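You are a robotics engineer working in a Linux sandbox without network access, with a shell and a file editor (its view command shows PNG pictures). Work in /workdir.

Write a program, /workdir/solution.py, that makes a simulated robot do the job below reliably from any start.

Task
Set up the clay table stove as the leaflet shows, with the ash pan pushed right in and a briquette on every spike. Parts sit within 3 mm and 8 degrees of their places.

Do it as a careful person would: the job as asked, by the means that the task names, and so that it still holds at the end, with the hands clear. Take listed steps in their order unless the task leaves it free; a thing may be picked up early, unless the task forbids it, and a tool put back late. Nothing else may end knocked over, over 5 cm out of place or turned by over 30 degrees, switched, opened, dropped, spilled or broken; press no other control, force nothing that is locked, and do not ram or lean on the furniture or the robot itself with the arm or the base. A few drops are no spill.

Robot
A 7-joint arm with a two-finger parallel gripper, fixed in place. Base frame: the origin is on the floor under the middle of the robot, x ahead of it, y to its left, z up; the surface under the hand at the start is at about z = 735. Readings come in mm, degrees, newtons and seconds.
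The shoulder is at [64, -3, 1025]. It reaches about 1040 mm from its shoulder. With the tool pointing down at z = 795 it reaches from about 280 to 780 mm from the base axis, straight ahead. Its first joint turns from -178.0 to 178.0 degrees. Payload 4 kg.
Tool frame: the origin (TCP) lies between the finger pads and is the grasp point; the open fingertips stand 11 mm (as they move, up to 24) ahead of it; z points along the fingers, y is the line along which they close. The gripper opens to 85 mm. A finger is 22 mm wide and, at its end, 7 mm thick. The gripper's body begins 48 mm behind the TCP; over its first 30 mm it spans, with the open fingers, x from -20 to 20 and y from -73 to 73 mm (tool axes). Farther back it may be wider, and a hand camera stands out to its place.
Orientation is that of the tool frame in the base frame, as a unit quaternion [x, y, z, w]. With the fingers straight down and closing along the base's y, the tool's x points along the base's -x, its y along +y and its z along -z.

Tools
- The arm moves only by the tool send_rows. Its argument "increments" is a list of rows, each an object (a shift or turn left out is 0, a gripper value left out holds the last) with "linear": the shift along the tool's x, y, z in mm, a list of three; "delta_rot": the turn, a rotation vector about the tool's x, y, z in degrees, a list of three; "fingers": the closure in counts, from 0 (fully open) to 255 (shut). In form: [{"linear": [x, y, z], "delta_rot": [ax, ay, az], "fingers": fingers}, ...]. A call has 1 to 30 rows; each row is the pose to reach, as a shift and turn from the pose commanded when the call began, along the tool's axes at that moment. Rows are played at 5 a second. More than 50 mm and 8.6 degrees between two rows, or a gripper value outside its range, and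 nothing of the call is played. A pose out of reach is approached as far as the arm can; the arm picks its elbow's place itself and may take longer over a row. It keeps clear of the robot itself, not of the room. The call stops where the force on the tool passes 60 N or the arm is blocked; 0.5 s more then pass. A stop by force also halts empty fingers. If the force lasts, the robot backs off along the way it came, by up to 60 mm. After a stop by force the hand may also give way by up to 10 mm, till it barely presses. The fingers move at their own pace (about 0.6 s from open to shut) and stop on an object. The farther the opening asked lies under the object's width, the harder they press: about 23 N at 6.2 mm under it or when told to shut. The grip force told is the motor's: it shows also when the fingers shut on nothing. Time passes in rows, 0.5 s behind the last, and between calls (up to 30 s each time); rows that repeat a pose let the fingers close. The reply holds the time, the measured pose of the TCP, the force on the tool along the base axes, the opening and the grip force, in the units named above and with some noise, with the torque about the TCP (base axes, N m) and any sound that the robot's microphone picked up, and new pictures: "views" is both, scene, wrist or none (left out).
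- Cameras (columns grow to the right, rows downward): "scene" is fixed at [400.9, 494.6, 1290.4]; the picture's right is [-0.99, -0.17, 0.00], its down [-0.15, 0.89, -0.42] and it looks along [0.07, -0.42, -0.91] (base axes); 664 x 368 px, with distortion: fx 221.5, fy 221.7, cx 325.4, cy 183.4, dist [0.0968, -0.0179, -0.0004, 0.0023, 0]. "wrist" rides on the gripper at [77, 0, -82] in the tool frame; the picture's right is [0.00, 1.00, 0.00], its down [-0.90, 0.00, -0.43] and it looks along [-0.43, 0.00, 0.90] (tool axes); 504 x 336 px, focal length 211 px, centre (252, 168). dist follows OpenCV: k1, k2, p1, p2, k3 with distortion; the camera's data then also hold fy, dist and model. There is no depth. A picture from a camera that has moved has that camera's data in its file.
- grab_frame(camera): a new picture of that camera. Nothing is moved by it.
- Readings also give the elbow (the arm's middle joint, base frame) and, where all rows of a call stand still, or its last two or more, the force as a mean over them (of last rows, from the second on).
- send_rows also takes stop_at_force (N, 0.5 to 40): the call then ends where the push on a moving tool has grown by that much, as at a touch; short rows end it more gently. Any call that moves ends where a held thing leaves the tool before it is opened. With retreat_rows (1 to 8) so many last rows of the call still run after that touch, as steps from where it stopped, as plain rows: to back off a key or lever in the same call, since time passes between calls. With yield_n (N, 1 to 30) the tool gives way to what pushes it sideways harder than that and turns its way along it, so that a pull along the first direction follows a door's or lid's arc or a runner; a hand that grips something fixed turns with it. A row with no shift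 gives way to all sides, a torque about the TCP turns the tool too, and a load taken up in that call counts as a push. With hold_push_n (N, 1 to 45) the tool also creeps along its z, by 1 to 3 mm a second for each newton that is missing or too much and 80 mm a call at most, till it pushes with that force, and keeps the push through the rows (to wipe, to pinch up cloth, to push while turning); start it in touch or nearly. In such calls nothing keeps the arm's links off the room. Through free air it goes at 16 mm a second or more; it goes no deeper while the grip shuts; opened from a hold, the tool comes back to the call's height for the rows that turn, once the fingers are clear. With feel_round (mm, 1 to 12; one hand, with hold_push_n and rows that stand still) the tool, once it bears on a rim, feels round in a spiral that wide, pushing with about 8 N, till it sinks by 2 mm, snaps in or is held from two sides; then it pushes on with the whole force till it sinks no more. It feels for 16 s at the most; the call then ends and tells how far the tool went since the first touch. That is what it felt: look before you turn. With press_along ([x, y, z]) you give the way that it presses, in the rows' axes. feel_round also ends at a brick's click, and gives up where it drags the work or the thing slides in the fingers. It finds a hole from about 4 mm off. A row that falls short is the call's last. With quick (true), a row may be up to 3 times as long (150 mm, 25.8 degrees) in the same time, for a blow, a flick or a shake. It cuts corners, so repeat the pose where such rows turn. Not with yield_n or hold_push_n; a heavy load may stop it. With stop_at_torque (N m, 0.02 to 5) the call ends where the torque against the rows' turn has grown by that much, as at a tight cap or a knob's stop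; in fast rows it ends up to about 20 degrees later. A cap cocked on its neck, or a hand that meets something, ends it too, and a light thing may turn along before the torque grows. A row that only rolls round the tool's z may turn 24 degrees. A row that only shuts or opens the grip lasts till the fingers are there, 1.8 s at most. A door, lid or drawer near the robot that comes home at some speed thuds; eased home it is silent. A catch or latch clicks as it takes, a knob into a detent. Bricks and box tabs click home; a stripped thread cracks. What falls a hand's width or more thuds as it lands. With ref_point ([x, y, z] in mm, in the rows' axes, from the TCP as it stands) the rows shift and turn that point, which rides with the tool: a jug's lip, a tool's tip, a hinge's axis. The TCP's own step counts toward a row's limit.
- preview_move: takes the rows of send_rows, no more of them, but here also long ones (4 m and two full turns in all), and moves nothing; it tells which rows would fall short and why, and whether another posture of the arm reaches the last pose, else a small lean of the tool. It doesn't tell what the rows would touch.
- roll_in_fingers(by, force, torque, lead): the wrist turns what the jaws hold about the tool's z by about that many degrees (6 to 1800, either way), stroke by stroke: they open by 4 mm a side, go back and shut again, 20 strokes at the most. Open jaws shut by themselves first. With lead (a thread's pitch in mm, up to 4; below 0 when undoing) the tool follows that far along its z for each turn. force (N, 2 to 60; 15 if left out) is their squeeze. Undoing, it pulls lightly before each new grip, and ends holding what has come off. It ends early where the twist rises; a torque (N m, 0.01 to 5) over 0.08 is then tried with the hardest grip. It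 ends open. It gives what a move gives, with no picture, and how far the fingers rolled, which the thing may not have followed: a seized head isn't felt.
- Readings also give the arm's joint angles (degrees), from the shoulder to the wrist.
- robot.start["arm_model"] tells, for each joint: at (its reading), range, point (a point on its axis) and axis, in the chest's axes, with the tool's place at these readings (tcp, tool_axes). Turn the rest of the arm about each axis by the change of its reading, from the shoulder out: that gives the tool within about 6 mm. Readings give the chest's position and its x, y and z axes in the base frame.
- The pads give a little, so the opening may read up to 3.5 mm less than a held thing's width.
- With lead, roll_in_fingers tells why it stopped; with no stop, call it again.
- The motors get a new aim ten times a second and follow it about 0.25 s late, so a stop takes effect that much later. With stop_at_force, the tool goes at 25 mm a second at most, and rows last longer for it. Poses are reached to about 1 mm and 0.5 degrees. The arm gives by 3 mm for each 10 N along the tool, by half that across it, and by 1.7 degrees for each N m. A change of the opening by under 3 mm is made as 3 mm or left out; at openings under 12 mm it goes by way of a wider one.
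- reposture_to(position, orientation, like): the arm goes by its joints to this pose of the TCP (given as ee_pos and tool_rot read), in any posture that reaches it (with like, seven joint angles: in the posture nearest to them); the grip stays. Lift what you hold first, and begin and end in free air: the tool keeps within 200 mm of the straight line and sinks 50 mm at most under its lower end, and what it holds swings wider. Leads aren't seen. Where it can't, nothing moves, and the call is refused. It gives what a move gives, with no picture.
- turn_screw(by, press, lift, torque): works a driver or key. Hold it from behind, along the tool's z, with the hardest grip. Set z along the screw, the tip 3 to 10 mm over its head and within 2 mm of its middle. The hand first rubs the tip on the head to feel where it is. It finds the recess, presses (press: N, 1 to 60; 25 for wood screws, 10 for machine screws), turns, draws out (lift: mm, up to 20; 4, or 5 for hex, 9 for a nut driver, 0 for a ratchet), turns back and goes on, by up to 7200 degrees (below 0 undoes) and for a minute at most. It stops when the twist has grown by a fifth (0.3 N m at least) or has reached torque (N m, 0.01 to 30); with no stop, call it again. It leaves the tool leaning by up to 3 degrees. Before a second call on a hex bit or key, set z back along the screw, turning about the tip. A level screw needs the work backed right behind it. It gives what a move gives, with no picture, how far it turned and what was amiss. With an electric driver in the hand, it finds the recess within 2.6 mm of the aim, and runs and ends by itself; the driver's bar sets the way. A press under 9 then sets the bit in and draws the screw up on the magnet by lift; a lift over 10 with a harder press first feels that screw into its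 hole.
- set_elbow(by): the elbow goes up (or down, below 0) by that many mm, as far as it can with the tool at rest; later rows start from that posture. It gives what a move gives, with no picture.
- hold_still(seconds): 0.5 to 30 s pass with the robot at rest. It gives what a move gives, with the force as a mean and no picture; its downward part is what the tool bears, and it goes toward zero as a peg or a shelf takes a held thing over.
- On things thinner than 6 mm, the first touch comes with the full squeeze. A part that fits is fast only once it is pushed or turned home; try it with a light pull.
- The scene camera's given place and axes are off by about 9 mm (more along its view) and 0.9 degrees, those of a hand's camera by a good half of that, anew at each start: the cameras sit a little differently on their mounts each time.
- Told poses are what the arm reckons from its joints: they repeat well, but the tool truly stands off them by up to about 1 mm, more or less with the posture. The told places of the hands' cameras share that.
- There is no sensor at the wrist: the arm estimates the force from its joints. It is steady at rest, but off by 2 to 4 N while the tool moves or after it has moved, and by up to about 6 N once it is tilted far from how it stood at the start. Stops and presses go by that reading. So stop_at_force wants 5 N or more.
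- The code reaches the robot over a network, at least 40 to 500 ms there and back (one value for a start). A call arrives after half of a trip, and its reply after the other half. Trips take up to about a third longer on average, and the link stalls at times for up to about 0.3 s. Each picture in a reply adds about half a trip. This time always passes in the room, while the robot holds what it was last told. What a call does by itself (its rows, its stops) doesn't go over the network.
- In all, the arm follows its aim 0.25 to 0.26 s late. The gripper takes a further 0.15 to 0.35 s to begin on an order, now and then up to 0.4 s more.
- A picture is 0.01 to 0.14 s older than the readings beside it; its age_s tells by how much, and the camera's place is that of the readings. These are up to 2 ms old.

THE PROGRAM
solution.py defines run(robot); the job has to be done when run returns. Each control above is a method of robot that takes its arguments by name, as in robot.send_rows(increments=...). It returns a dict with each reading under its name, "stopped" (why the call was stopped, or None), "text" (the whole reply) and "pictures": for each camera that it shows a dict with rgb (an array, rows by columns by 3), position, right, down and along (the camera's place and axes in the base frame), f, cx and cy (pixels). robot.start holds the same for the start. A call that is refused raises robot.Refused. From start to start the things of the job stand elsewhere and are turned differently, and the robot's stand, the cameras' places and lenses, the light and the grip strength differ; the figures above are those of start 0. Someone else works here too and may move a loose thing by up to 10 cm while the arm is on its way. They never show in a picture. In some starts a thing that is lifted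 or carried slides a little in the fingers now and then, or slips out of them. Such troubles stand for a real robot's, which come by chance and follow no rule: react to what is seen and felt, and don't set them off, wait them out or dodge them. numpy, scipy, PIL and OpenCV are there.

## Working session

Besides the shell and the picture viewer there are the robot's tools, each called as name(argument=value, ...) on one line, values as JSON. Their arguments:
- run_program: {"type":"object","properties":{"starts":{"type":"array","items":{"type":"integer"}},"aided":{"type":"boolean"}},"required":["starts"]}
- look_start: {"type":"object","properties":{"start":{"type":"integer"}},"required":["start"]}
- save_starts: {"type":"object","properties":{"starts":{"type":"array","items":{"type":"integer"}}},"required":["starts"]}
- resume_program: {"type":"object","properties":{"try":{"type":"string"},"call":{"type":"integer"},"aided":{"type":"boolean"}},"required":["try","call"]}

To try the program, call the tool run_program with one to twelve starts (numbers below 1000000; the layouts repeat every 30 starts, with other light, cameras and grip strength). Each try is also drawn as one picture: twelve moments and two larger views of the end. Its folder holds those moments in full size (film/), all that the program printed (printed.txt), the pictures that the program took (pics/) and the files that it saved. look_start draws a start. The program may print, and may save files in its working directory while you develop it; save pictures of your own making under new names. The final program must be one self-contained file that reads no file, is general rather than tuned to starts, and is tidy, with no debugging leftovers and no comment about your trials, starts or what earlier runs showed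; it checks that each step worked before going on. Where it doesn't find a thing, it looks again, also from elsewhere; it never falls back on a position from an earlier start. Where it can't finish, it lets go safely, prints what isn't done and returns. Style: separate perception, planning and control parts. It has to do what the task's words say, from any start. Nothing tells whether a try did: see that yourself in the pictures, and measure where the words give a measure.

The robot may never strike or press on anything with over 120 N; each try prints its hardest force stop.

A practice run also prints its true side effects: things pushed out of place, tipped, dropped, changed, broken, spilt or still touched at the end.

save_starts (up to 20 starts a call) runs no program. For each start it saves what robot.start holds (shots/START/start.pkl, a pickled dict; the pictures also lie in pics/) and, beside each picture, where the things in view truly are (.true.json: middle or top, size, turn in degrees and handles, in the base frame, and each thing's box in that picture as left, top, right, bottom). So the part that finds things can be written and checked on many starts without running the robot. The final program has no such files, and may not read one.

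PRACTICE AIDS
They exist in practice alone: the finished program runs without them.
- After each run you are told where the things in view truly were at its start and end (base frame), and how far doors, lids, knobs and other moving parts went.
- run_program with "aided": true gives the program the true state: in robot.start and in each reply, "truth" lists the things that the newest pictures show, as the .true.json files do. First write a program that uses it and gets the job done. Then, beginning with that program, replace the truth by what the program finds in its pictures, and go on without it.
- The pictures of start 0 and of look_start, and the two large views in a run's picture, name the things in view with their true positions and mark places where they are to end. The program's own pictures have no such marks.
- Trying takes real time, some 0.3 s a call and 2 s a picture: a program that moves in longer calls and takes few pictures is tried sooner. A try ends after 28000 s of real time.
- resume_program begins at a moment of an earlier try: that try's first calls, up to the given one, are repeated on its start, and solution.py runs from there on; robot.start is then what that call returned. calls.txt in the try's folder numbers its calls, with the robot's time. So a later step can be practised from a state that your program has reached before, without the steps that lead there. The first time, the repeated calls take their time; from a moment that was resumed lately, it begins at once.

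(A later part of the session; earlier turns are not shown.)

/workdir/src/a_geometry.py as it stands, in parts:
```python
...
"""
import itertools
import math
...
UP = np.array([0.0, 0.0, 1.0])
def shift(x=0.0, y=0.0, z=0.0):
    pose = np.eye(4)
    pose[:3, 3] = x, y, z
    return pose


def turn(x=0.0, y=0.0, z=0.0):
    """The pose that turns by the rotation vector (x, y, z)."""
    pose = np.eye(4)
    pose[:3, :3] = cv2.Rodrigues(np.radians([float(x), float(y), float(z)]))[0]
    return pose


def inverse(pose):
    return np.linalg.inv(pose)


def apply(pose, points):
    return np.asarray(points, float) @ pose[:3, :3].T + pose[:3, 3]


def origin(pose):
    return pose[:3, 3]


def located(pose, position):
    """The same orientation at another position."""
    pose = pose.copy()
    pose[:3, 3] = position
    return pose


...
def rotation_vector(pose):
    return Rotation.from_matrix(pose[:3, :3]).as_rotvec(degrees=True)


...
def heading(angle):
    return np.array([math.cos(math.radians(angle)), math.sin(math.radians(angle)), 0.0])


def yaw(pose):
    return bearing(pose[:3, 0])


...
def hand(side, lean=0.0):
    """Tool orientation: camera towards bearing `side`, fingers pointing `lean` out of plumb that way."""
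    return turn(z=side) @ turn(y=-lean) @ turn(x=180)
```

View /workdir/pics/v.png

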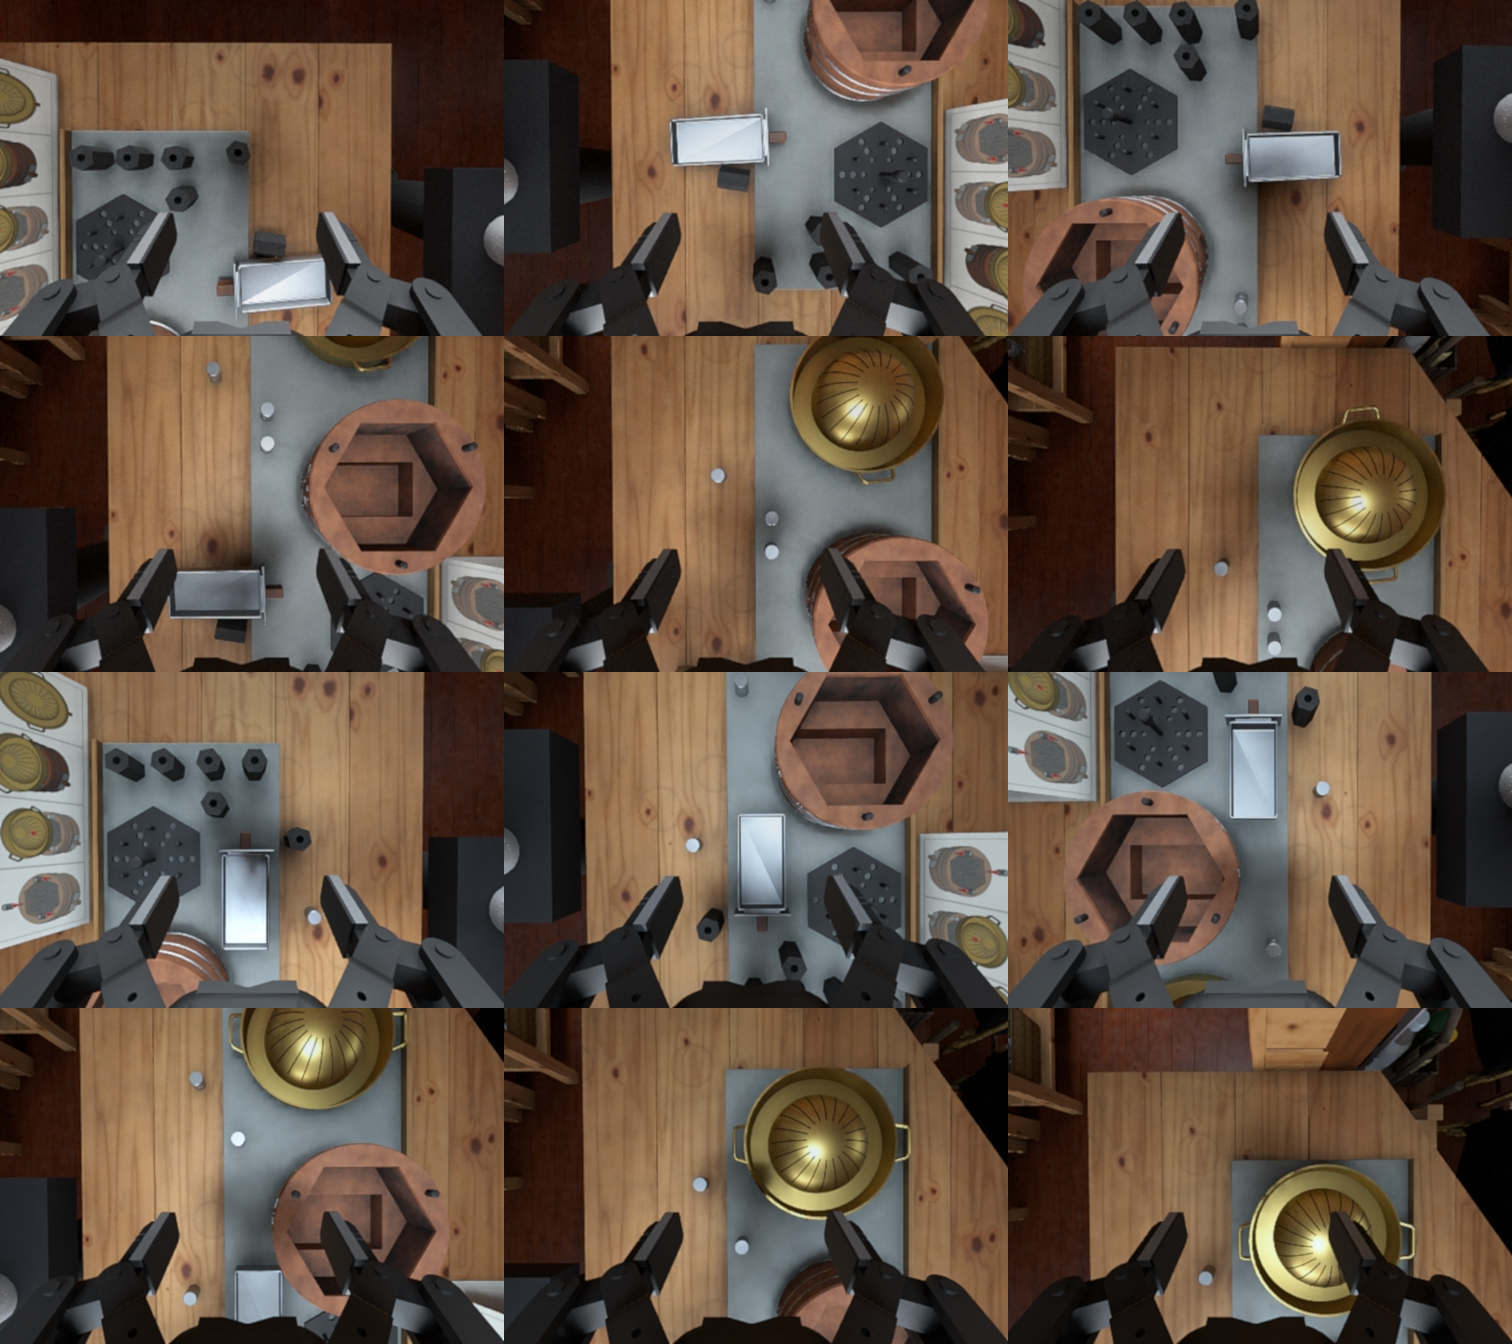

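```bash
cd /workdir; cat > src/b_models.py <<'E'


# =============================================================================
# Models
# =============================================================================

def polygon(radius, z, sides, centre=(0.0, 0.0)):
    angles = np.arange(sides) * 2 * np.pi / sides
    return np.c_[centre[0] + radius * np.cos(angles), centre[1] + radius * np.sin(angles), np.full(sides, z)]


def rectangle(x0, x1, y0, y1, z):
    return np.array([[x0, y0, z], [x1, y0, z], [x1, y1, z], [x0, y1, z]], float)


def box(x0, x1, y0, y1, z0, z1):
    return np.vstack([rectangle(x0, x1, y0, y1, z0), rectangle(x0, x1, y0, y1, z1)])


def prism(radius, z0, z1, sides=12, centre=(0.0, 0.0)):
    return np.vstack([polygon(radius, z0, sides, centre), polygon(radius, z1, sides, centre)])


def wall(*rings, pieces):
    """Cuts a closed wall, given by the rings of its cross-section's corners, into convex pieces."""
    return [np.vstack([ring[np.arange(k * len(ring) // pieces, (k + 1) * len(ring) // pieces + 1) % len(ring)]
                       for ring in rings]) for k in range(pieces)]


def line(a, b, count):
    """Samples of a straight edge, as rows of a point and a direction."""
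    a, b = np.array(a, float), np.array(b, float)
    shares = np.arange(1, count + 1)[:, None] / (count + 1)
    return np.c_[a + (b - a) * shares, np.tile((b - a) / np.linalg.norm(b - a), (count, 1))]


def loop(corners, spacing):
    ends = zip(corners, np.roll(corners, -1, axis=0))
    return np.vstack([line(a, b, max(2, int(np.linalg.norm(b - a) / spacing))) for a, b in ends])


def circle(radius, z, count, centre=(0.0, 0.0)):
    spokes = polygon(1.0, 0.0, count)
    return np.c_[polygon(radius, z, count, centre), np.cross(UP, spokes)]


def uprights(lower, upper, count):
    return np.vstack([line(a, b, count) for a, b in zip(lower, upper)])


class Shape:
    """A rigid part: convex solids for hiding and collisions, sharp edges and round rods for seeing it.

    The origin is the middle of its underside. It looks the same after a turn by `period` about z.
    """

    def __init__(self, name, solids, edges=(), rods=(), period=360):
        self.name, self.rods, self.period = name, rods, period
        self.edges = np.vstack([np.zeros((0, 6)), *edges])
        self.solids = solids
        self.corners = np.vstack(solids)
        self.centre = (self.corners.min(0) + self.corners.max(0)) / 2
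        self.radius = np.linalg.norm(self.corners - self.centre, axis=1).max()
        faces = [np.unique(ConvexHull(solid).equations.round(4), axis=0) for solid in solids]
        most = max(map(len, faces))
        self.faces = np.array([np.resize(planes, (most, 4)) for planes in faces])

    def contours(self, eye):
        """Samples of its edges and of its rods' outlines as they appear from `eye`."""
        samples = [self.edges]
        for a, b, radius, count in self.rods:
            a, b = np.array(a, float), np.array(b, float)
            across = np.cross(b - a, eye - a)
            towards = np.cross(across, b - a)
            gap = np.linalg.norm(across) / np.linalg.norm(b - a)
            if gap > radius:
                inward = towards / np.linalg.norm(towards) * radius ** 2 / gap
                aside = across / np.linalg.norm(across) * radius * math.sqrt(1 - (radius / gap) ** 2)
                samples += [line(a + offset, b + offset, count) for offset in (inward + aside, inward - aside)]
        return np.vstack(samples)

    def hides(self, points, eye, skin):
        """Which lines of sight pass through it, shrunk by `skin`."""
        normals = self.faces[..., :3]
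        height = normals @ points.T + self.faces[..., 3:] + skin
        climb = normals @ (eye - points).T
        crossing = -height / np.where(np.abs(climb) < 1e-9, 1e-9, climb)
        enter = np.where(climb < 0, crossing, 0.0).max(1).clip(0, None)
        leave = np.where(climb >= 0, crossing, 1.0).min(1).clip(None, 1)
        return (enter < leave).any(0)

    def gaps(self, points):
        """A lower bound on each point's distance from it, below zero inside."""
        return (self.faces[..., :3] @ points.T + self.faces[..., 3:]).max(1).min(0)


@dataclass(eq=False)
class Thing:
    shape: Shape
    pose: np.ndarray
    support: float = 0.0

    @property
    def centre(self):
        return apply(self.pose, self.shape.centre)

    @property
    def corners(self):
        return apply(self.pose, self.shape.corners)

    def gaps(self, points):
        return self.shape.gaps(apply(inverse(self.pose), points))


STOVE_RADIUS, STOVE_HEIGHT, LEDGE_HEIGHT, SLOT_FLOOR = 113.0, 100.0, 46.0, 12.0
PINS = [99.0 * heading(angle)[:2] for angle in (30, 150, 270)]
SPIKES = [54.0 * heading(angle)[:2] for angle in range(0, 360, 60)]
GRATE_THICKNESS, BRIQUETTE_HEIGHT, REST_HEIGHT, BOARD_THICKNESS = 5.0, 52.0, 26.0, 10.0


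def stove_shape():
    """The slot for the ash pan opens towards -x."""
    mouth, ledge = polygon(97, STOVE_HEIGHT, 6), polygon(96.5, LEDGE_HEIGHT, 6)
    foot = np.vstack([polygon(104, 0, 24), polygon(108.2, LEDGE_HEIGHT, 24)])
    cheek = np.vstack([foot[foot[:, 1] > 43], rectangle(-94, 94, 43, 44, 0), rectangle(-99, 99, 43, 44, LEDGE_HEIGHT)])
    solids = wall(polygon(STOVE_RADIUS, STOVE_HEIGHT, 24), polygon(108.2, LEDGE_HEIGHT, 24), mouth, ledge, pieces=6)
    solids += [cheek, cheek * [1, -1, 1], box(60, 104, -43, 43, 0, LEDGE_HEIGHT), box(-102, 60, -43, 43, 0, SLOT_FLOOR)]
    solids += [prism(5, STOVE_HEIGHT, 112, 8, pin) for pin in PINS]
    edges = [circle(STOVE_RADIUS, STOVE_HEIGHT, 60), loop(mouth, 10), loop(ledge, 12), uprights(ledge, mouth, 3)]
    for z in (SLOT_FLOOR, LEDGE_HEIGHT):
        edges += [line((-65, y, z), (60, y, z), 8) for y in (-43, 43)] + [line((60, -43, z), (60, 43, z), 6)]
    rods = [((*pin, STOVE_HEIGHT), (*pin, 111), 5.0, 3) for pin in PINS]
    return Shape("stove", solids, edges, rods)


def board_shape():
    """The kit's board, with its rail along the side towards +x."""
    top = rectangle(-160, 160, -440, 440, BOARD_THICKNESS)
    solids = [box(-160, 160, -440, 440, 0, BOARD_THICKNESS), box(150, 160, -440, 440, 0, 26)]
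    return Shape("board", solids, [line(top[3], top[0], 60), line(top[0], top[1], 20), line(top[2], top[3], 20)])


def ash_pan_shape():
    """The handle points towards -x."""
    rim, floor = rectangle(-60, 98.5, -39.5, 39.5, 24), rectangle(-57, 94.5, -35.5, 35.5, 4)
    plate, handle = box(-69.5, -67, -47, 47, 0, 31), box(-98.5, -69.5, -9, 9, 5, 23)
    solids = wall(rim, rim - [0, 0, 24], rectangle(-58, 96.5, -37.5, 37.5, 24), floor, pieces=4)
    solids += [box(-67, 98.5, -39.5, 39.5, 0, 4), plate, handle]
    edges = [loop(rim, 9), loop(floor, 14), loop(handle[4:], 5), uprights(handle[[0, 3]], handle[[4, 7]], 3),
             line(plate[4], plate[7], 10), line(plate[0], plate[3], 8), uprights(plate[[0, 3]], plate[[4, 7]], 4)]
    return Shape("ash pan", solids, edges)


def grate_shape():
    edges = [loop(polygon(93.5, GRATE_THICKNESS - 0.5, 6), 9), circle(9, 62, 12)]
    for angle in range(30, 360, 60):
        edges += [circle(size, GRATE_THICKNESS - 0.5, 6, reach * heading(angle))
                  for reach, size in ((30, 4.7), (48, 5.7), (67, 5.7))]
    solids = [prism(93.5, 0, GRATE_THICKNESS - 0.5, 6), prism(5, 4, 46, 8), prism(9, 46, 62)]
    solids += [prism(3.8, 4, 22, 6, spike) for spike in SPIKES]
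    rods = [((0, 0, 8), (0, 0, 44), 5.0, 4), ((0, 0, 46), (0, 0, 62), 9.0, 4)]
    rods += [((*spike, 6), (*spike, 19), 4.0, 2) for spike in SPIKES]
    return Shape("grate", solids, edges, rods, period=60)


def briquette_shape():
    bottom, top = polygon(20, 0, 6), polygon(20, BRIQUETTE_HEIGHT, 6)
    edges = [loop(top, 4), loop(bottom, 6), uprights(bottom, top, 6), circle(6.25, 0, 10),
             circle(6.25, BRIQUETTE_HEIGHT, 10)]
    return Shape("briquette", [np.vstack([bottom, top])], edges, period=60)


def rest_shape():
    edges = [circle(11.5, REST_HEIGHT - 0.3, 20), circle(12, 0.3, 16), circle(6, 0, 10)]
    solid = np.vstack([prism(12, 0, REST_HEIGHT - 1, 16), polygon(11, REST_HEIGHT, 16)])
    return Shape("pan rest", [solid], edges, [((0, 0, 0), (0, 0, REST_HEIGHT), 12.0, 6)], period=0)


def grill_pan_shape():
    """The handles point along x."""
    solids = wall(polygon(125, 30, 24), polygon(121.3, 30, 24), polygon(114, 4.5, 24), polygon(117.5, 0, 24), pieces=24)
    solids += [prism(116, 0, 4.5), np.vstack([polygon(84, 4.5, 8), polygon(62, 40, 8), polygon(25, 60, 8)])]
    rods = []
    for end in (1, -1):
        rods += [((end * 141.5, -20, 32.5), (end * 141.5, 20, 32.5), 2.7, 8)]
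        rods += [((end * 127, y * 27.5, 29), (end * 138, y * 25, 31.5), 2.7, 3) for y in (1, -1)]
        solids += [box(end * 124, end * 144, -30, 30, 26, 28)]
    return Shape("grill pan", solids, [circle(125, 30, 72), circle(121.3, 30, 48)], rods, period=180)


def fingertip_reach(opening):
    """How far the fingertips stand ahead of the TCP."""
    return float(np.interp(opening, (24, 35, 50, 70, 85), (24, 22.8, 20.6, 16, 11)))


@functools.cache
def gripper_shape(opening):
    """The hand in the tool frame, without its camera."""
    inner, tip = opening / 2, fingertip_reach(opening)
    knuckle = max(inner + 31, 62)
    pad = box(-11, 11, inner, inner + 7.5, tip - 37.5, tip)
    finger = np.vstack([rectangle(-8, 8, inner + 7, inner + 10, tip - 4), box(-8, 8, inner + 7, inner + 14, tip - 40, tip - 10)])
    link = np.vstack([rectangle(-14, 14, inner + 3, inner + 16, tip - 37), rectangle(-14, 14, inner + 2, inner + 32, tip - 48),
                      rectangle(-20, 20, 0.4 * inner, inner + 32, tip - 60), box(-20, 20, 5, knuckle, -87, -63)])
    sides = [part * [1, side, 1] for part in (pad, finger, link) for side in (1, -1)]
    return Shape("gripper", sides + [box(-20, 20, -30, 30, -65, -48), prism(38, -125, -65), prism(46, -320, -125)])


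STOVE, BOARD, ASH_PAN, GRATE = stove_shape(), board_shape(), ash_pan_shape(), grate_shape()
BRIQUETTE, REST, GRILL_PAN = briquette_shape(), rest_shape(), grill_pan_shape()
E
cat > src/c_perception.py <<'E'


# =============================================================================
# Perception
# =============================================================================

class Camera:
    """The hand camera's place on the tool, shared by all its pictures so that it can be refined later."""

    def __init__(self, picture, tool):
        told = shift(*picture["position"])
        axes = np.array([picture["right"], picture["down"], picture["along"]]).T
        told[:3, :3] = Rotation.from_matrix(axes).as_matrix()
        self.mount = inverse(tool) @ told


class View:
    """A picture of the hand camera, with the hand as it stood."""

    def __init__(self, picture, tool, opening, camera):
        self.image = picture["rgb"].astype(np.float32)
        self.focal, self.middle = picture["f"], np.array([picture["cx"], picture["cy"]]) - 0.5
        self.size = np.array(self.image.shape[1::-1])
        self.camera = camera
        self.hand = Thing(gripper_shape(round(opening)), tool)
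        steps = np.diff(cv2.blur(self.image, (1, 3)), axis=1)
        self.grain = max(0.6, float(np.percentile(np.sqrt((steps ** 2).mean(2)), 35)))

    @property
    def pose(self):
        return self.hand.pose @ self.camera.mount

    def project(self, points):
        seen = apply(inverse(self.pose), points)
        return seen[:, :2] / np.maximum(seen[:, 2:], 1.0) * self.focal + self.middle

    def shows(self, points, thing, others):
        """Which points of the thing are in the picture and not hidden by itself, the hand or the others."""
        pixels, eye = self.project(points), origin(self.pose)
        shown = ((pixels > 3) & (pixels < self.size - 4)).all(1)
        sight = thing.centre - eye
        for blocker, skin in [(thing, 0.4), (self.hand, -1.0)] + [(other, 0.4) for other in others]:
            offset = blocker.centre - eye
            miss = offset - sight * np.clip(offset @ sight / (sight @ sight), 0, 1)
            if shown.any() and np.linalg.norm(miss) < blocker.shape.radius + thing.shape.radius:
                local = inverse(blocker.pose)
                shown[shown] = ~blocker.shape.hides(apply(local, points[shown]), apply(local, eye), skin)
        return shown

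    def sample(self, pixels):
        pixels = pixels.astype(np.float32)
        return cv2.remap(self.image, pixels[..., 0], pixels[..., 1], cv2.INTER_CUBIC, borderMode=cv2.BORDER_REPLICATE)

    def nearest_edges(self, pixels, normals, span):
        """For each pixel, the offset along its normal of the likeliest edge, and how distinct that is (0 to 1)."""
        offsets = np.arange(-span - 1, span + 1.01, 0.5)
        probes = pixels[:, None] + offsets[:, None] * normals[:, None]
        along = (normals[:, ::-1] * [-1, 1])[:, None]
        profiles = sum(self.sample(probes + k * along) for k in (-1, 0, 1)) / 3
        slope = np.sqrt(((profiles[:, 2:] - profiles[:, :-2]) ** 2).mean(2))
        peaks = (slope[:, 1:-1] >= slope[:, :-2]) & (slope[:, 1:-1] > slope[:, 2:])
        offsets = offsets[2:-2]
        merit = peaks * np.sqrt(slope[:, 1:-1]) * np.exp(-0.85 * (offsets / span) ** 2)
        best, rows = merit.argmax(1), np.arange(len(pixels))
        before, peak, after = (slope[rows, best + k] for k in range(3))
        offset = offsets[best] + 0.25 * (before - after) / np.minimum(before - 2 * peak + after, -1e-6)
        distinct = np.clip((peak / self.grain - 1.5) / 3, 0, 1) * peaks[rows, best]
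        return np.clip(offset, -span - 1, span + 1), distinct

    def match(self, thing, others, span):
        """Pairs the thing's visible contours with edges in the picture."""
        contours = thing.shape.contours(apply(inverse(thing.pose), origin(self.pose)))
        points, directions = apply(thing.pose, contours[:, :3]), contours[:, 3:] @ thing.pose[:3, :3].T
        shown = self.shows(points, thing, others)
        if not shown.any():
            return None
        points, pixels = points[shown], self.project(points[shown])
        tangents = self.project(points + 0.1 * directions[shown]) - pixels
        normals = tangents[:, ::-1] * [-1, 1] / np.linalg.norm(tangents, axis=1, keepdims=True).clip(1e-9)
        offsets, distinct = self.nearest_edges(pixels, normals, span)
        seen = apply(inverse(self.pose), points)
        slopes = np.c_[normals, -(normals * seen[:, :2]).sum(1) / seen[:, 2]] * self.focal / seen[:, 2:]
        return Match(points, slopes @ self.pose[:3, :3].T, offsets, distinct)

    def overhead(self, height, area):
        """The picture as a map of the level plane at that height, and where that map is valid."""
        plane = np.array([[area.cell, 0, area.low[0]], [0, area.cell, area.low[1]], [0, 0, height], [0, 0, 1]])
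        lens = np.array([[self.focal, 0, self.middle[0]], [0, self.focal, self.middle[1]], [0, 0, 1]])
        warp = lens @ (inverse(self.pose) @ plane)[:3]
        free = np.ones(self.image.shape[:2], np.uint8)
        for solid in self.hand.shape.solids[:-2]:
            outline = cv2.convexHull(self.project(apply(self.hand.pose, solid)).clip(-4000, 4000).astype(np.int32))
            cv2.fillConvexPoly(free, outline, 0)
        free = cv2.erode(free, np.ones((9, 9), np.uint8), borderValue=0)
        flags = cv2.INTER_LINEAR | cv2.WARP_INVERSE_MAP
        return (cv2.warpPerspective(self.image, warp, area.size, flags=flags),
                cv2.warpPerspective(free, warp, area.size, flags=flags))


@dataclass
class Match:
    """Contour points, how their pixels move across the edge per mm, and where the picture has that edge."""
    points: np.ndarray
    slopes: np.ndarray
    offsets: np.ndarray
    distinct: np.ndarray

    def rows(self, frame):
        """How the pixels move with a shift and a turn of the points in that frame."""
        slopes, arms = self.slopes @ frame[:3, :3], apply(inverse(frame), self.points)
        return np.c_[slopes, np.radians(np.cross(arms, slopes))]


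def robust_step(rows, offsets, weights, scale, spread, taken):
    """The step that best explains the offsets, outliers aside, with the total kept near zero by `spread`."""
    stiffness = (0.6 / np.maximum(spread, 1e-4)) ** 2
    step = np.zeros(len(spread))
    for _ in range(5):
        weighted = rows.T * weights / (1 + ((offsets - rows @ step) / scale) ** 2)
        step = np.linalg.solve(weighted @ rows + np.diag(stiffness), weighted @ offsets - stiffness * taken)
    return step


def small_motion(step):
    return shift(*step[:3]) @ turn(*step[3:])


WIDE_SPANS, NEAR_SPANS = (8, 6, 4, 3, 2, 1.5, 1.5), (3, 2, 1.5, 1.5)
ON_A_SURFACE = (10, 10, 3, 0.3, 0.3, 10)
ANY_WAY = (10, 10, 10, 10, 10, 10)


def fit(thing, views, others, spread, spans=NEAR_SPANS, frame=None):
    """The thing moved so that its contours meet the pictures' edges.

    `spread` tells how far it may shift and turn along the axes of `frame` (the base's, at its middle).
    """
    frame = shift(*thing.centre) if frame is None else frame
    fitted, taken = Thing(thing.shape, thing.pose), np.zeros(6)
    for span in spans:
        matches = [match for view in views if (match := view.match(fitted, others, span))]
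        if not matches:
            break
        taken += robust_step(np.vstack([match.rows(frame) for match in matches]),
                             np.concatenate([match.offsets for match in matches]),
                             np.concatenate([match.distinct for match in matches]), span / 4, spread, taken)
        fitted.pose = frame @ small_motion(taken) @ inverse(frame) @ thing.pose
    fitted.support = support(fitted, views, others) or 0.0
    return fitted


def support(thing, views, others):
    """The share of the thing's visible contours that the pictures confirm; None where too little is in view."""
    matches = [match for view in views if (match := view.match(thing, others, 1.5))]
    votes = [match.distinct * np.exp(-(match.offsets / 0.8) ** 2) for match in matches]
    if sum(map(len, votes)) < 16:
        return None
    return float(np.concatenate(votes).mean())


def calibrate(camera, stove, views):
    """Refines the camera's mount together with the stove's pose, from views of the stove from several sides."""
    told, frame, first = camera.mount, shift(*stove.centre), stove.pose
    spread, taken = np.array([20, 20, 10, 0.05, 0.05, 5, 6, 6, 6, 1, 1, 1]), np.zeros(12)
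    for span in (12, 10) + WIDE_SPANS:
        matches = [(view, match) for view in views if (match := view.match(stove, [], span))]
        taken += robust_step(np.vstack([np.c_[match.rows(frame), -match.rows(view.pose)] for view, match in matches]),
                             np.concatenate([match.offsets for _, match in matches]),
                             np.concatenate([match.distinct for _, match in matches]), span / 4, spread, taken)
        stove.pose = frame @ small_motion(taken[:6]) @ inverse(frame) @ first
        camera.mount = told @ small_motion(taken[6:])
    stove.support = support(stove, views, []) or 0.0


class EdgeMap:
    """Edge directions of some views, laid out on level planes, in which outlines are looked for."""

    def __init__(self, views, low, high, cell=2.0):
        self.views, self.low, self.cell = views, np.array(low, float), cell
        self.size = tuple(fft.next_fast_len(int(length / cell)) for length in np.subtract(high, low))
        self.layers = {}

    def _layer(self, height):
        if height not in self.layers:
            total, cover = 0.0, 0.0
            for view in self.views:
                image, valid = view.overhead(height, self)
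                image = cv2.GaussianBlur(image, (0, 0), 0.8)
                dx, dy = (cv2.Sobel(image, cv2.CV_32F, *order, scale=1 / 8) for order in ((1, 0), (0, 1)))
                doubled = (dx * dx - dy * dy).mean(2) + 2j * (dx * dy).mean(2)
                total = total + valid * doubled / ((dx * dx + dy * dy).mean(2) + (2.5 * view.grain) ** 2)
                cover = cover + valid
            self.layers[height] = fft.fft2((total / np.maximum(cover, 1)).astype(np.complex64))
        return self.layers[height]

    def _agreement(self, shape, pose):
        """How well the shape's outline from above fits, for every shift of the pose across the map."""
        eye = apply(inverse(pose), [0.0, 0.0, 1e4])
        contours = shape.contours(eye)
        contours = contours[~shape.hides(contours[:, :3] + 0.3 * pose[2, :3], eye, -0.1)]
        points, directions = apply(pose, contours[:, :3]), contours[:, 3:] @ pose[:3, :3].T
        heights = np.round(points[:, 2] / 3) * 3
        spectrum, count = 0.0, 0
        for height in np.unique(heights):
            chosen = (heights == height) & (np.abs(directions[:, 2]) < 0.3)
            if chosen.sum() >= 0.15 * len(points):
                stencil = np.zeros(self.size[::-1], np.complex64)
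                column, row = np.round(points[chosen, :2] / self.cell).astype(int).T
                np.add.at(stencil, (row % self.size[1], column % self.size[0]),
                          -(directions[chosen, 0] + 1j * directions[chosen, 1]) ** 2)
                spectrum = spectrum + self._layer(height) * fft.fft2(stencil).conj()
                count += chosen.sum()
        return fft.ifft2(spectrum).real / count

    def propose(self, shape, poses, count):
        """The best places for the shape, each in the best of the given poses (which stand at x = y = 0)."""
        best, choice = np.full(self.size[::-1], -1.0), np.zeros(self.size[::-1], int)
        for index, pose in enumerate(poses):
            agreement = self._agreement(shape, pose)
            choice[agreement > best] = index
            best = np.maximum(best, agreement)
        proposals = []
        for _ in range(count):
            row, column = np.unravel_index(best.argmax(), best.shape)
            place = self.low + self.cell * np.array([column, row])
            proposals.append(Thing(shape, shift(*place) @ poses[choice[row, column]], float(best[row, column])))
            cv2.circle(best, (int(column), int(row)), int(16 / self.cell), -1.0, -1)
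        return proposals
E
sed -i 's/^import itertools/import functools\nimport itertools/' src/a_geometry.py
cat > dev/lib.py <<'E'
import pickle,glob,time,sys
exec(open('/workdir/src/a_geometry.py').read()+open('/workdir/src/b_models.py').read()+open('/workdir/src/c_perception.py').read())
np.set_printoptions(precision=2,suppress=True,linewidth=200)
def toolpose(r):
    p=shift(*r['ee_pos']);p[:3,:3]=Rotation.from_quat(r['tool_rot']).as_matrix();return p
def load(s):
    sh=pickle.load(open(f'/workdir/runs/015_start{s}/shots.pkl','rb'))
    cam=Camera(sh[0]['pic'],toolpose(sh[0]['reading']))
    for x in sh: x['view']=View(x['pic'],toolpose(x['reading']),x['reading']['opening'],cam)
    truth={}
    for x in sh:
        for t in x['truth']: truth[(t['name'],tuple(t['centre']))]=t
    return sh,cam,list(truth.values())
def draw(view,things,k=2,gamma=.8,hand=False):
    im=cv2.resize((255*(view.image/255)**gamma).astype(np.uint8),None,fx=k,fy=k,interpolation=cv2.INTER_CUBIC)[...,::-1].copy()
    P=lambda u:tuple(np.round(((u+.5)*k-.5)*16).astype(int))
    for t in things:
        m=view.match(t,[o for o in things if o is not t],1.5)
        if m is None: continue
        for u,o,d in zip(view.project(m.points),m.offsets,m.distinct):
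            v=d*np.exp(-(o/.8)**2)
            cv2.circle(im,P(u),18,(0,int(255*v),int(255*(1-v))),-1,cv2.LINE_AA,4)
    if hand:
        for s in view.hand.shape.solids[:-2]:
            h=cv2.convexHull(((view.project(apply(view.hand.pose,s)).clip(-4000,4000)+.5)*k).astype(np.int32));cv2.polylines(im,[h],True,(255,255,0),1)
    return im
def grid(ims,cols,out='/workdir/pics/v.png'):
    ims=list(ims)
    while len(ims)%cols: ims.append(ims[0]*0)
    cv2.imwrite(out,np.vstack([np.hstack(ims[i:i+cols]) for i in range(0,len(ims),cols)]))
E
cat > dev/p1.py <<'E'
from lib import *
for s in (2,35,67,16,59,80,3):
    sh,cam,truth=load(s); t0=time.time()
    sv=[x['view'] for x in sh if x['tag']=='survey']; cv=[x['view'] for x in sh if x['tag']=='calib']
    em=EdgeMap(sv,(250,-400),(950,900),3.0)
    pr=em.propose(STOVE,[shift(z=745)@turn(z=a) for a in range(0,360,6)],3)
    print(s,[round(v.grain,1) for v in sv],[(origin(p.pose),round(yaw(p.pose)),round(p.support,2)) for p in pr],round(time.time()-t0,1))
    st=fit(pr[0],sv,[],ON_A_SURFACE,WIDE_SPANS); print('  ',origin(st.pose),yaw(st.pose),st.support)
    m0=cam.mount; calibrate(cam,st,sv+cv); d=inverse(m0)@cam.mount
    print('  ',origin(st.pose),yaw(st.pose),st.support,origin(d),rotation_vector(d),[t['centre'] for t in truth if 'stove' in t['name'] and 'clay' in t['name']],round(time.time()-t0,1))
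grid([draw(v,[st],1.5,hand=True) for v in cv],2)
E
cd dev; python p1.py
```

```text
2 [1.0, 1.1, 1.0, 1.0, 1.0, 1.0] [(array([712., 236., 745.]), 0, 0.63), (array([694., 209., 745.]), 18, 0.48), (array([670., 548., 745.]), 0, 0.45)] 0.2
   [721.15 239.01 735.46] 0.028742577403444818 0.6322281832579222
   [723.31 243.91 744.91] -0.061158837696571294 0.7012611467016574 [ 2.49 -4.59 -9.89] [ 0.08 -0.09  0.11] [[722.0, 244.0, 801.0]] 0.4
35 [0.8, 0.8, 0.8, 0.8, 0.9, 0.8] [(array([667., 143., 745.]), 0, 0.72), (array([637., 143., 745.]), 0, 0.52), (array([610., 416., 745.]), 12, 0.51)] 0.2
   [670.88 144.23 736.76] 0.21028740387415099 0.6125329438788175
   [672.05 143.93 743.7 ] -0.02320213509608625 0.7072916391135273 [ 1.06 -0.59 -7.33] [-0.13  0.03  0.15] [[672.0, 144.0, 801.0]] 0.4
67 [1.0, 1.0, 0.9, 0.9, 0.9, 1.0] [(array([628., 200., 745.]), 0, 0.67), (array([589., 566., 745.]), 6, 0.59), (array([565., 569., 745.]), 54, 0.58)] 0.2
   [629.24 199.72 747.87] -0.5430994962447837 0.49692037702186137
   [622.34 194.06 744.16] 0.040332594112144904 0.7578915705594194 [-6.64  4.08  3.05] [-0.4  -0.05 -0.47] [[622.0, 194.0, 801.0]] 0.5
16 [1.2, 1.4, 1.4, 1.3, 1.4, 1.4] [(array([616., 344., 745.]), 0, 0.77), (array([568., 608., 745.]), 48, 0.58), (array([583., 605., 745.]), 18, 0.5)] 0.2
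   [618.37 341.66 743.12] 0.15991389289964741 0.6811672239542541
   [621.8  343.47 744.8 ] -0.03971901054367211 0.7476733198479202 [ 4.33  1.49 -1.69] [ 0.57 -0.16  0.02] [[622.0, 344.0, 801.0]] 0.4
59 [1.0, 1.1, 1.1, 1.0, 1.0, 1.0] [(array([718.,  92., 745.]), 0, 0.77), (array([652., 374., 745.]), 0, 0.55), (array([691.,  92., 745.]), 0, 0.47)] 0.2
   [720.23  91.36 743.56] 0.1491221131958161 0.6602086096358145
   [721.91  93.94 744.96] 0.03274068005997021 0.8396232718812702 [ 1.57 -2.06 -1.37] [0.1  0.03 0.01] [[722.0, 94.0, 801.0]] 0.5
80 [1.1, 1.0, 0.9, 0.9, 0.9, 0.8] [(array([667., 341., 745.]), 0, 0.81), (array([604., 605., 745.]), 30, 0.57), (array([637., 341., 745.]), 0, 0.51)] 0.2
   [669.6  341.41 741.1 ] 0.1820280389905885 0.7122541509945884
   [672.32 344.33 745.18] 0.013740513363117234 0.7398068582570204 [ 4.48 -1.28 -5.02] [ 0.28 -0.31  0.05] [[672.0, 344.0, 801.0]] 0.4
3 [1.0, 1.0, 1.0, 1.0, 1.0, 1.0] [(array([715., 191., 745.]), 0, 0.74), (array([685., 191., 745.]), 6, 0.51), (array([703., 167., 745.]), 6, 0.49)] 0.2
   [718.5  193.38 741.19] 0.12064451851788682 0.6508513852020736
   [721.55 193.03 743.7 ] -0.12016292705654157 0.7639905462838984 [ 0.51 -2.93 -2.34] [-0.36  0.33  0.3 ] [[722.0, 194.0, 801.0]] 0.5
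```

View /workdir/pics/v.png

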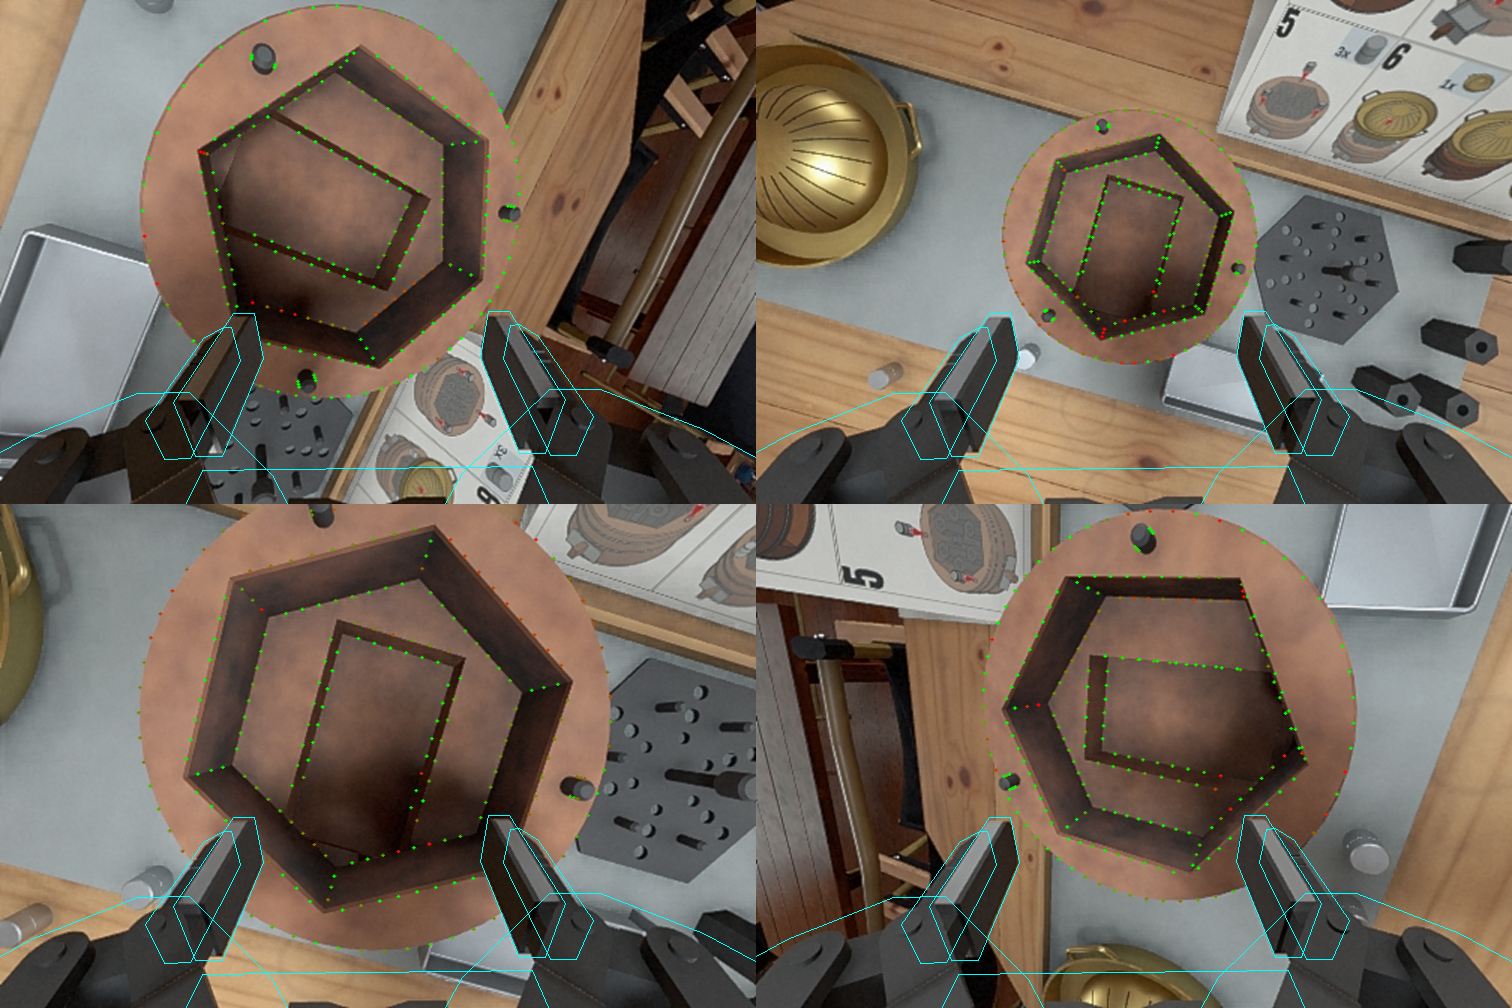

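```bash
cd /workdir/dev; cat > p2.py <<'E'
from lib import *
data=[]
for s in (2,35,67,16,59,80,3):
    sh,cam,truth=load(s)
    sv=[x['view'] for x in sh if x['tag']=='survey']; cv=[x['view'] for x in sh if x['tag']=='calib']
    c=[t['centre'] for t in truth if 'clay' in t['name']][0]
    st=Thing(STOVE,shift(c[0],c[1],745)); calibrate(cam,st,sv+cv); data.append((s,st,sv+cv,cam,c))
def groups(p):
    g=dict(outer=circle(p['R'],p['zo'],60),top=loop(polygon(p['H'],100,6),10)[:0] if 0 else np.vstack([line(a,b,9) for a,b in zip(polygon(p['H'],100,6),np.roll(polygon(p['H'],100,6),-1,0))]))
    L=lambda r,z:np.vstack([line(a,b,8) for a,b in zip(polygon(r,z,6),np.roll(polygon(r,z,6),-1,0))])
    g['cham']=L(p['Hc'],p['zc']);g['ledge']=L(p['Hl'],p['zl'])
    g['slot']=np.vstack([line((-65,y*p['w'],z),(p['xe'],y*p['w'],z),8) for y in(-1,1) for z in (p['zf'],p['zl'])]+[line((p['xe'],-43,z),(p['xe'],43,z),6) for z in (p['zf'],p['zl'])])
    return np.vstack(list(g.values()))
p=dict(R=113,zo=100,H=98.5,Hc=96.5,zc=97,Hl=96.5,zl=46,w=43,xe=60,zf=12);K=list(p)
import copy
def shape(p):
    S=copy.copy(STOVE);S.edges=groups(p);S.rods=();return S
for it in range(12):
    S=shape(p);A=[];B=[];W=[]
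    D=[(groups({**p,k:p[k]+.01})-S.edges)[:,:3]*100 for k in K]
    for i,(s,st,vs,cam,c) in enumerate(data):
        st.shape=S
        for v in vs:
            m=v.match(st,[],1.0)
            if m is None: continue
            loc=apply(inverse(st.pose),m.points);idx=np.linalg.norm(loc[:,None]-S.edges[None,:,:3],axis=2).argmin(1)
            r=np.zeros((len(idx),len(K)+12*len(data)))
            for j in range(len(K)): r[:,j]=(m.slopes*D[j][idx]).sum(1)
            r[:,len(K)+12*i:len(K)+12*i+12]=np.c_[m.rows(shift(*st.centre)),-m.rows(v.pose)]
            A.append(r);B.append(m.offsets);W.append(m.distinct)
    sp=np.r_[[3]*len(K),np.tile([3,3,3,1e-4,1e-4,1,3,3,3,1,1,1],len(data))]
    x=robust_step(np.vstack(A),np.concatenate(B),np.concatenate(W),.3,sp,sp*0)
    for j,k in enumerate(K): p[k]+=x[j]
    for i,(s,st,vs,cam,c) in enumerate(data):
        y=x[len(K)+12*i:][:12];f=shift(*st.centre);st.pose=f@small_motion(y[:6])@inverse(f)@st.pose;cam.mount=cam.mount@small_motion(y[6:])
print({k:round(v,2) for k,v in p.items()},np.median(abs(np.concatenate(B))))
for s,st,vs,cam,c in data: print(s,origin(st.pose)-[c[0],c[1],745],round(yaw(st.pose),2),[round(support(st,[v],[]) or 0,2) for v in vs],[origin(fit(st,[v],[],(3,3,3,.01,.01,1)).pose)-origin(st.pose) for v in vs[6:]])
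v=data[-1][2][8];im=draw(v,[data[-1][1]],4);cv2.imwrite('/workdir/pics/v.png',im[:900,300:1750])
E
python p2.py
```

```text
{'R': np.float64(112.81), 'zo': np.float64(99.87), 'H': np.float64(96.64), 'Hc': np.float64(97.12), 'zc': np.float64(95.14), 'Hl': np.float64(97.77), 'zl': np.float64(45.52), 'w': np.float64(42.76), 'xe': np.float64(59.65), 'zf': np.float64(13.14)} 0.17858421057462692
2 [ 0.85 -0.33  0.87] -0.04 [0, 0.87, 0.8, 0.82, 0.7, 0, 0.81, 0.76, 0.81, 0.78] [array([-0.02,  0.01, -0.15]), array([-0.12,  0.1 ,  0.04]), array([ 0.15, -0.05,  0.19]), array([ 0.03,  0.12, -0.02])]
35 [-0.05 -0.11 -0.87] -0.02 [0, 0.75, 0.77, 0.86, 0, 0, 0.84, 0.75, 0.91, 0.78] [array([ 0.11,  0.09, -0.29]), array([-0.22,  0.03,  0.89]), array([-0.11,  0.04,  0.07]), array([-0.01, -0.18,  0.02])]
67 [ 0.21 -0.12 -0.44] 0.05 [0, 0.84, 0.84, 0.81, 0.73, 0, 0.9, 0.78, 0.92, 0.82] [array([ 0.1 , -0.1 ,  0.09]), array([0.03, 0.13, 1.13]), array([-0.02,  0.14,  0.02]), array([-0.1 , -0.15,  0.03])]
16 [-0.34 -0.44  0.54] -0.1 [0, 0, 0, 0.79, 0.83, 0.71, 0.86, 0.77, 0.92, 0.82] [array([-0.17,  0.1 , -0.1 ]), array([ 0.16, -0.04,  1.69]), array([ 0.04, -0.1 , -0.04]), array([0.08, 0.1 , 0.12])]
59 [-0.21 -0.07  0.55] 0.03 [0, 0, 0.84, 0.89, 0.86, 0, 0.93, 0.76, 0.93, 0.86] [array([-0.04,  0.04, -0.01]), array([-0.18,  0.33,  1.85]), array([ 0.05, -0.1 , -0.15]), array([ 0.04, -0.03,  0.17])]
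80 [-0.11  0.26  1.03] 0.06 [0, 0.85, 0.8, 0, 0, 0, 0.89, 0.77, 0.93, 0.83] [array([ 0.01, -0.02, -0.01]), array([ 0.03, -0.12,  0.7 ]), array([0.01, 0.01, 0.09]), array([ 0.04,  0.02, -0.1 ])]
3 [-0.32 -1.25 -0.81] -0.12 [0, 0.93, 0.88, 0.8, 0.81, 0, 0.91, 0.76, 0.85, 0.83] [array([0.06, 0.03, 0.21]), array([-0.06,  0.05,  1.87]), array([-0.17,  0.14, -0.28]), array([ 0.04, -0.19, -0.16])]
```

View /workdir/pics/v.png

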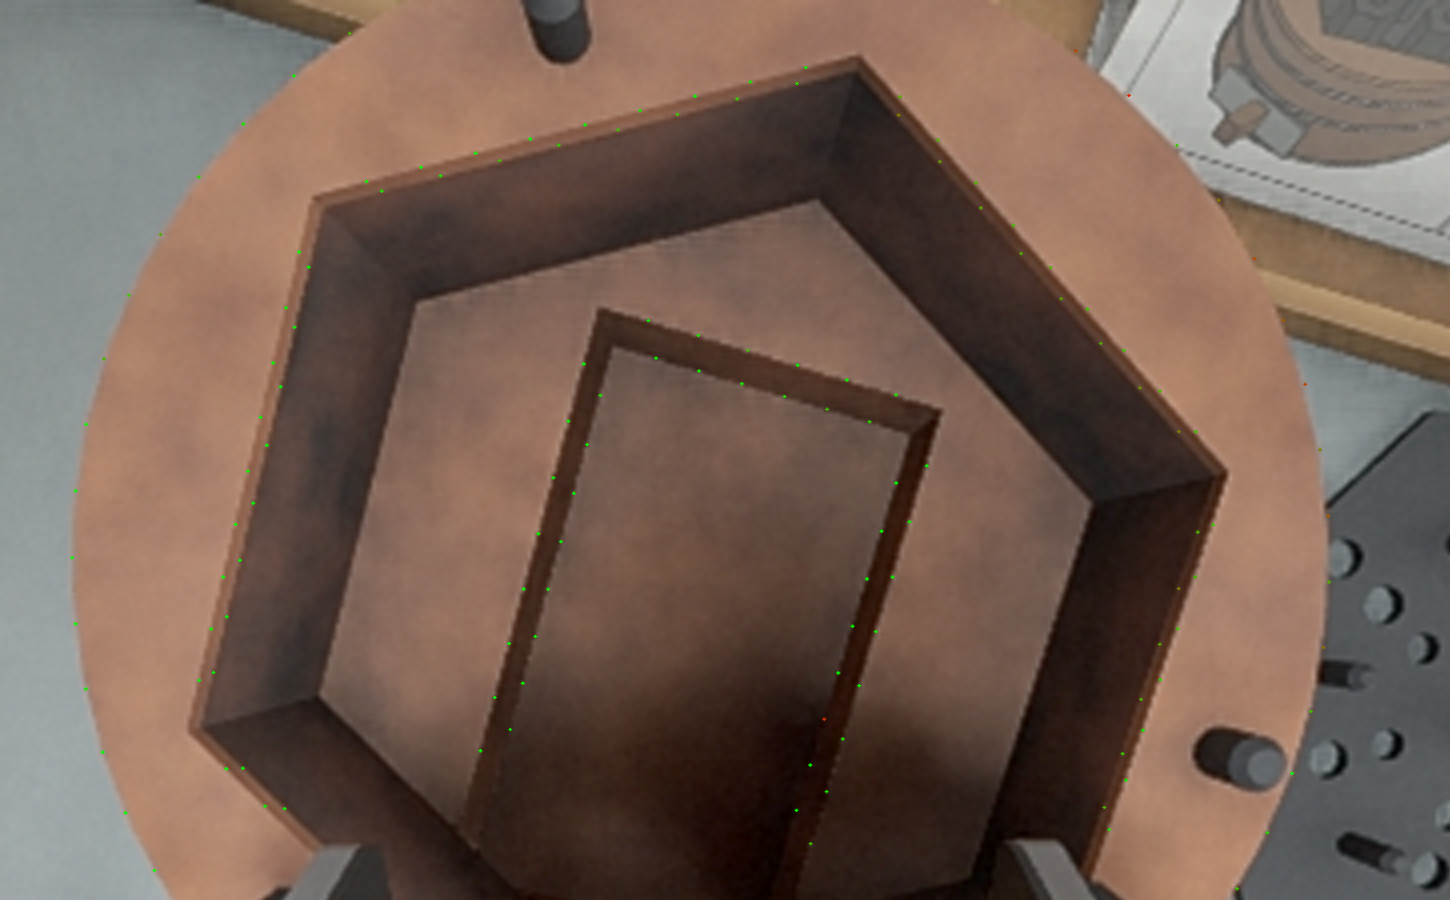

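```bash
cd /workdir/dev; cat > p3.py <<'E'
from lib import *
import copy
def variant(loops,R=112.8,Hl=96.5):
    S=copy.copy(STOVE)
    e=[circle(R,100,60),loop(polygon(Hl,46,6),12),uprights(polygon(96.5,46,6),polygon(96.5,100,6),3)]+[loop(polygon(r,z,6),10) for r,z in loops]
    for z in (12.5,46): e+=[line((-65,y,z),(60,y,z),8) for y in(-43,43)]+[line((60,-43,z),(60,43,z),6)]
    S.edges=np.vstack(e);return S
L=[load(s) for s in (2,35,67,16,59,80,3)]
for name,S in dict(top=variant([(97,100)]),both=variant([(96.8,100),(97,95.3)]),low=variant([(97,95.3)]),low2=variant([(97,95.3)],Hl=97.1),none=variant([],Hl=97.1)).items():
    E=[];C=[];M=[]
    for sh,cam,truth in L:
        cam.mount=Camera(sh[0]['pic'],toolpose(sh[0]['reading'])).mount
        sv=[x['view'] for x in sh if x['tag']=='survey']; cv=[x['view'] for x in sh if x['tag']=='calib']
        c=[t['centre'] for t in truth if 'clay' in t['name']][0]
        st=Thing(S,shift(c[0],c[1],745)); calibrate(cam,st,sv+cv);E.append(origin(st.pose)-[c[0],c[1],745])
        C+=[origin(fit(st,[v],[],(3,3,3,.01,.01,1)).pose)-origin(st.pose) for v in cv];M.append(st.support)
    print(name,np.mean(E,0),np.std(E,0),np.sqrt(np.mean(np.square(C),0)),np.mean(M).round(3))
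E
python p3.py
```

```text
top [ 0.06 -0.24 -0.27] [0.38 0.44 0.7 ] [0.15 0.14 0.75] 0.757
both [ 0.02 -0.28 -0.04] [0.4  0.44 0.7 ] [0.11 0.11 0.88] 0.779
low [-0.01 -0.35  0.04] [0.42 0.42 0.74] [0.2  0.15 1.04] 0.762
low2 [-0.   -0.34  0.03] [0.43 0.42 0.74] [0.18 0.15 1.05] 0.804
none [-0.05 -0.34 -0.05] [0.44 0.42 0.78] [0.23 0.21 0.99] 0.804
```

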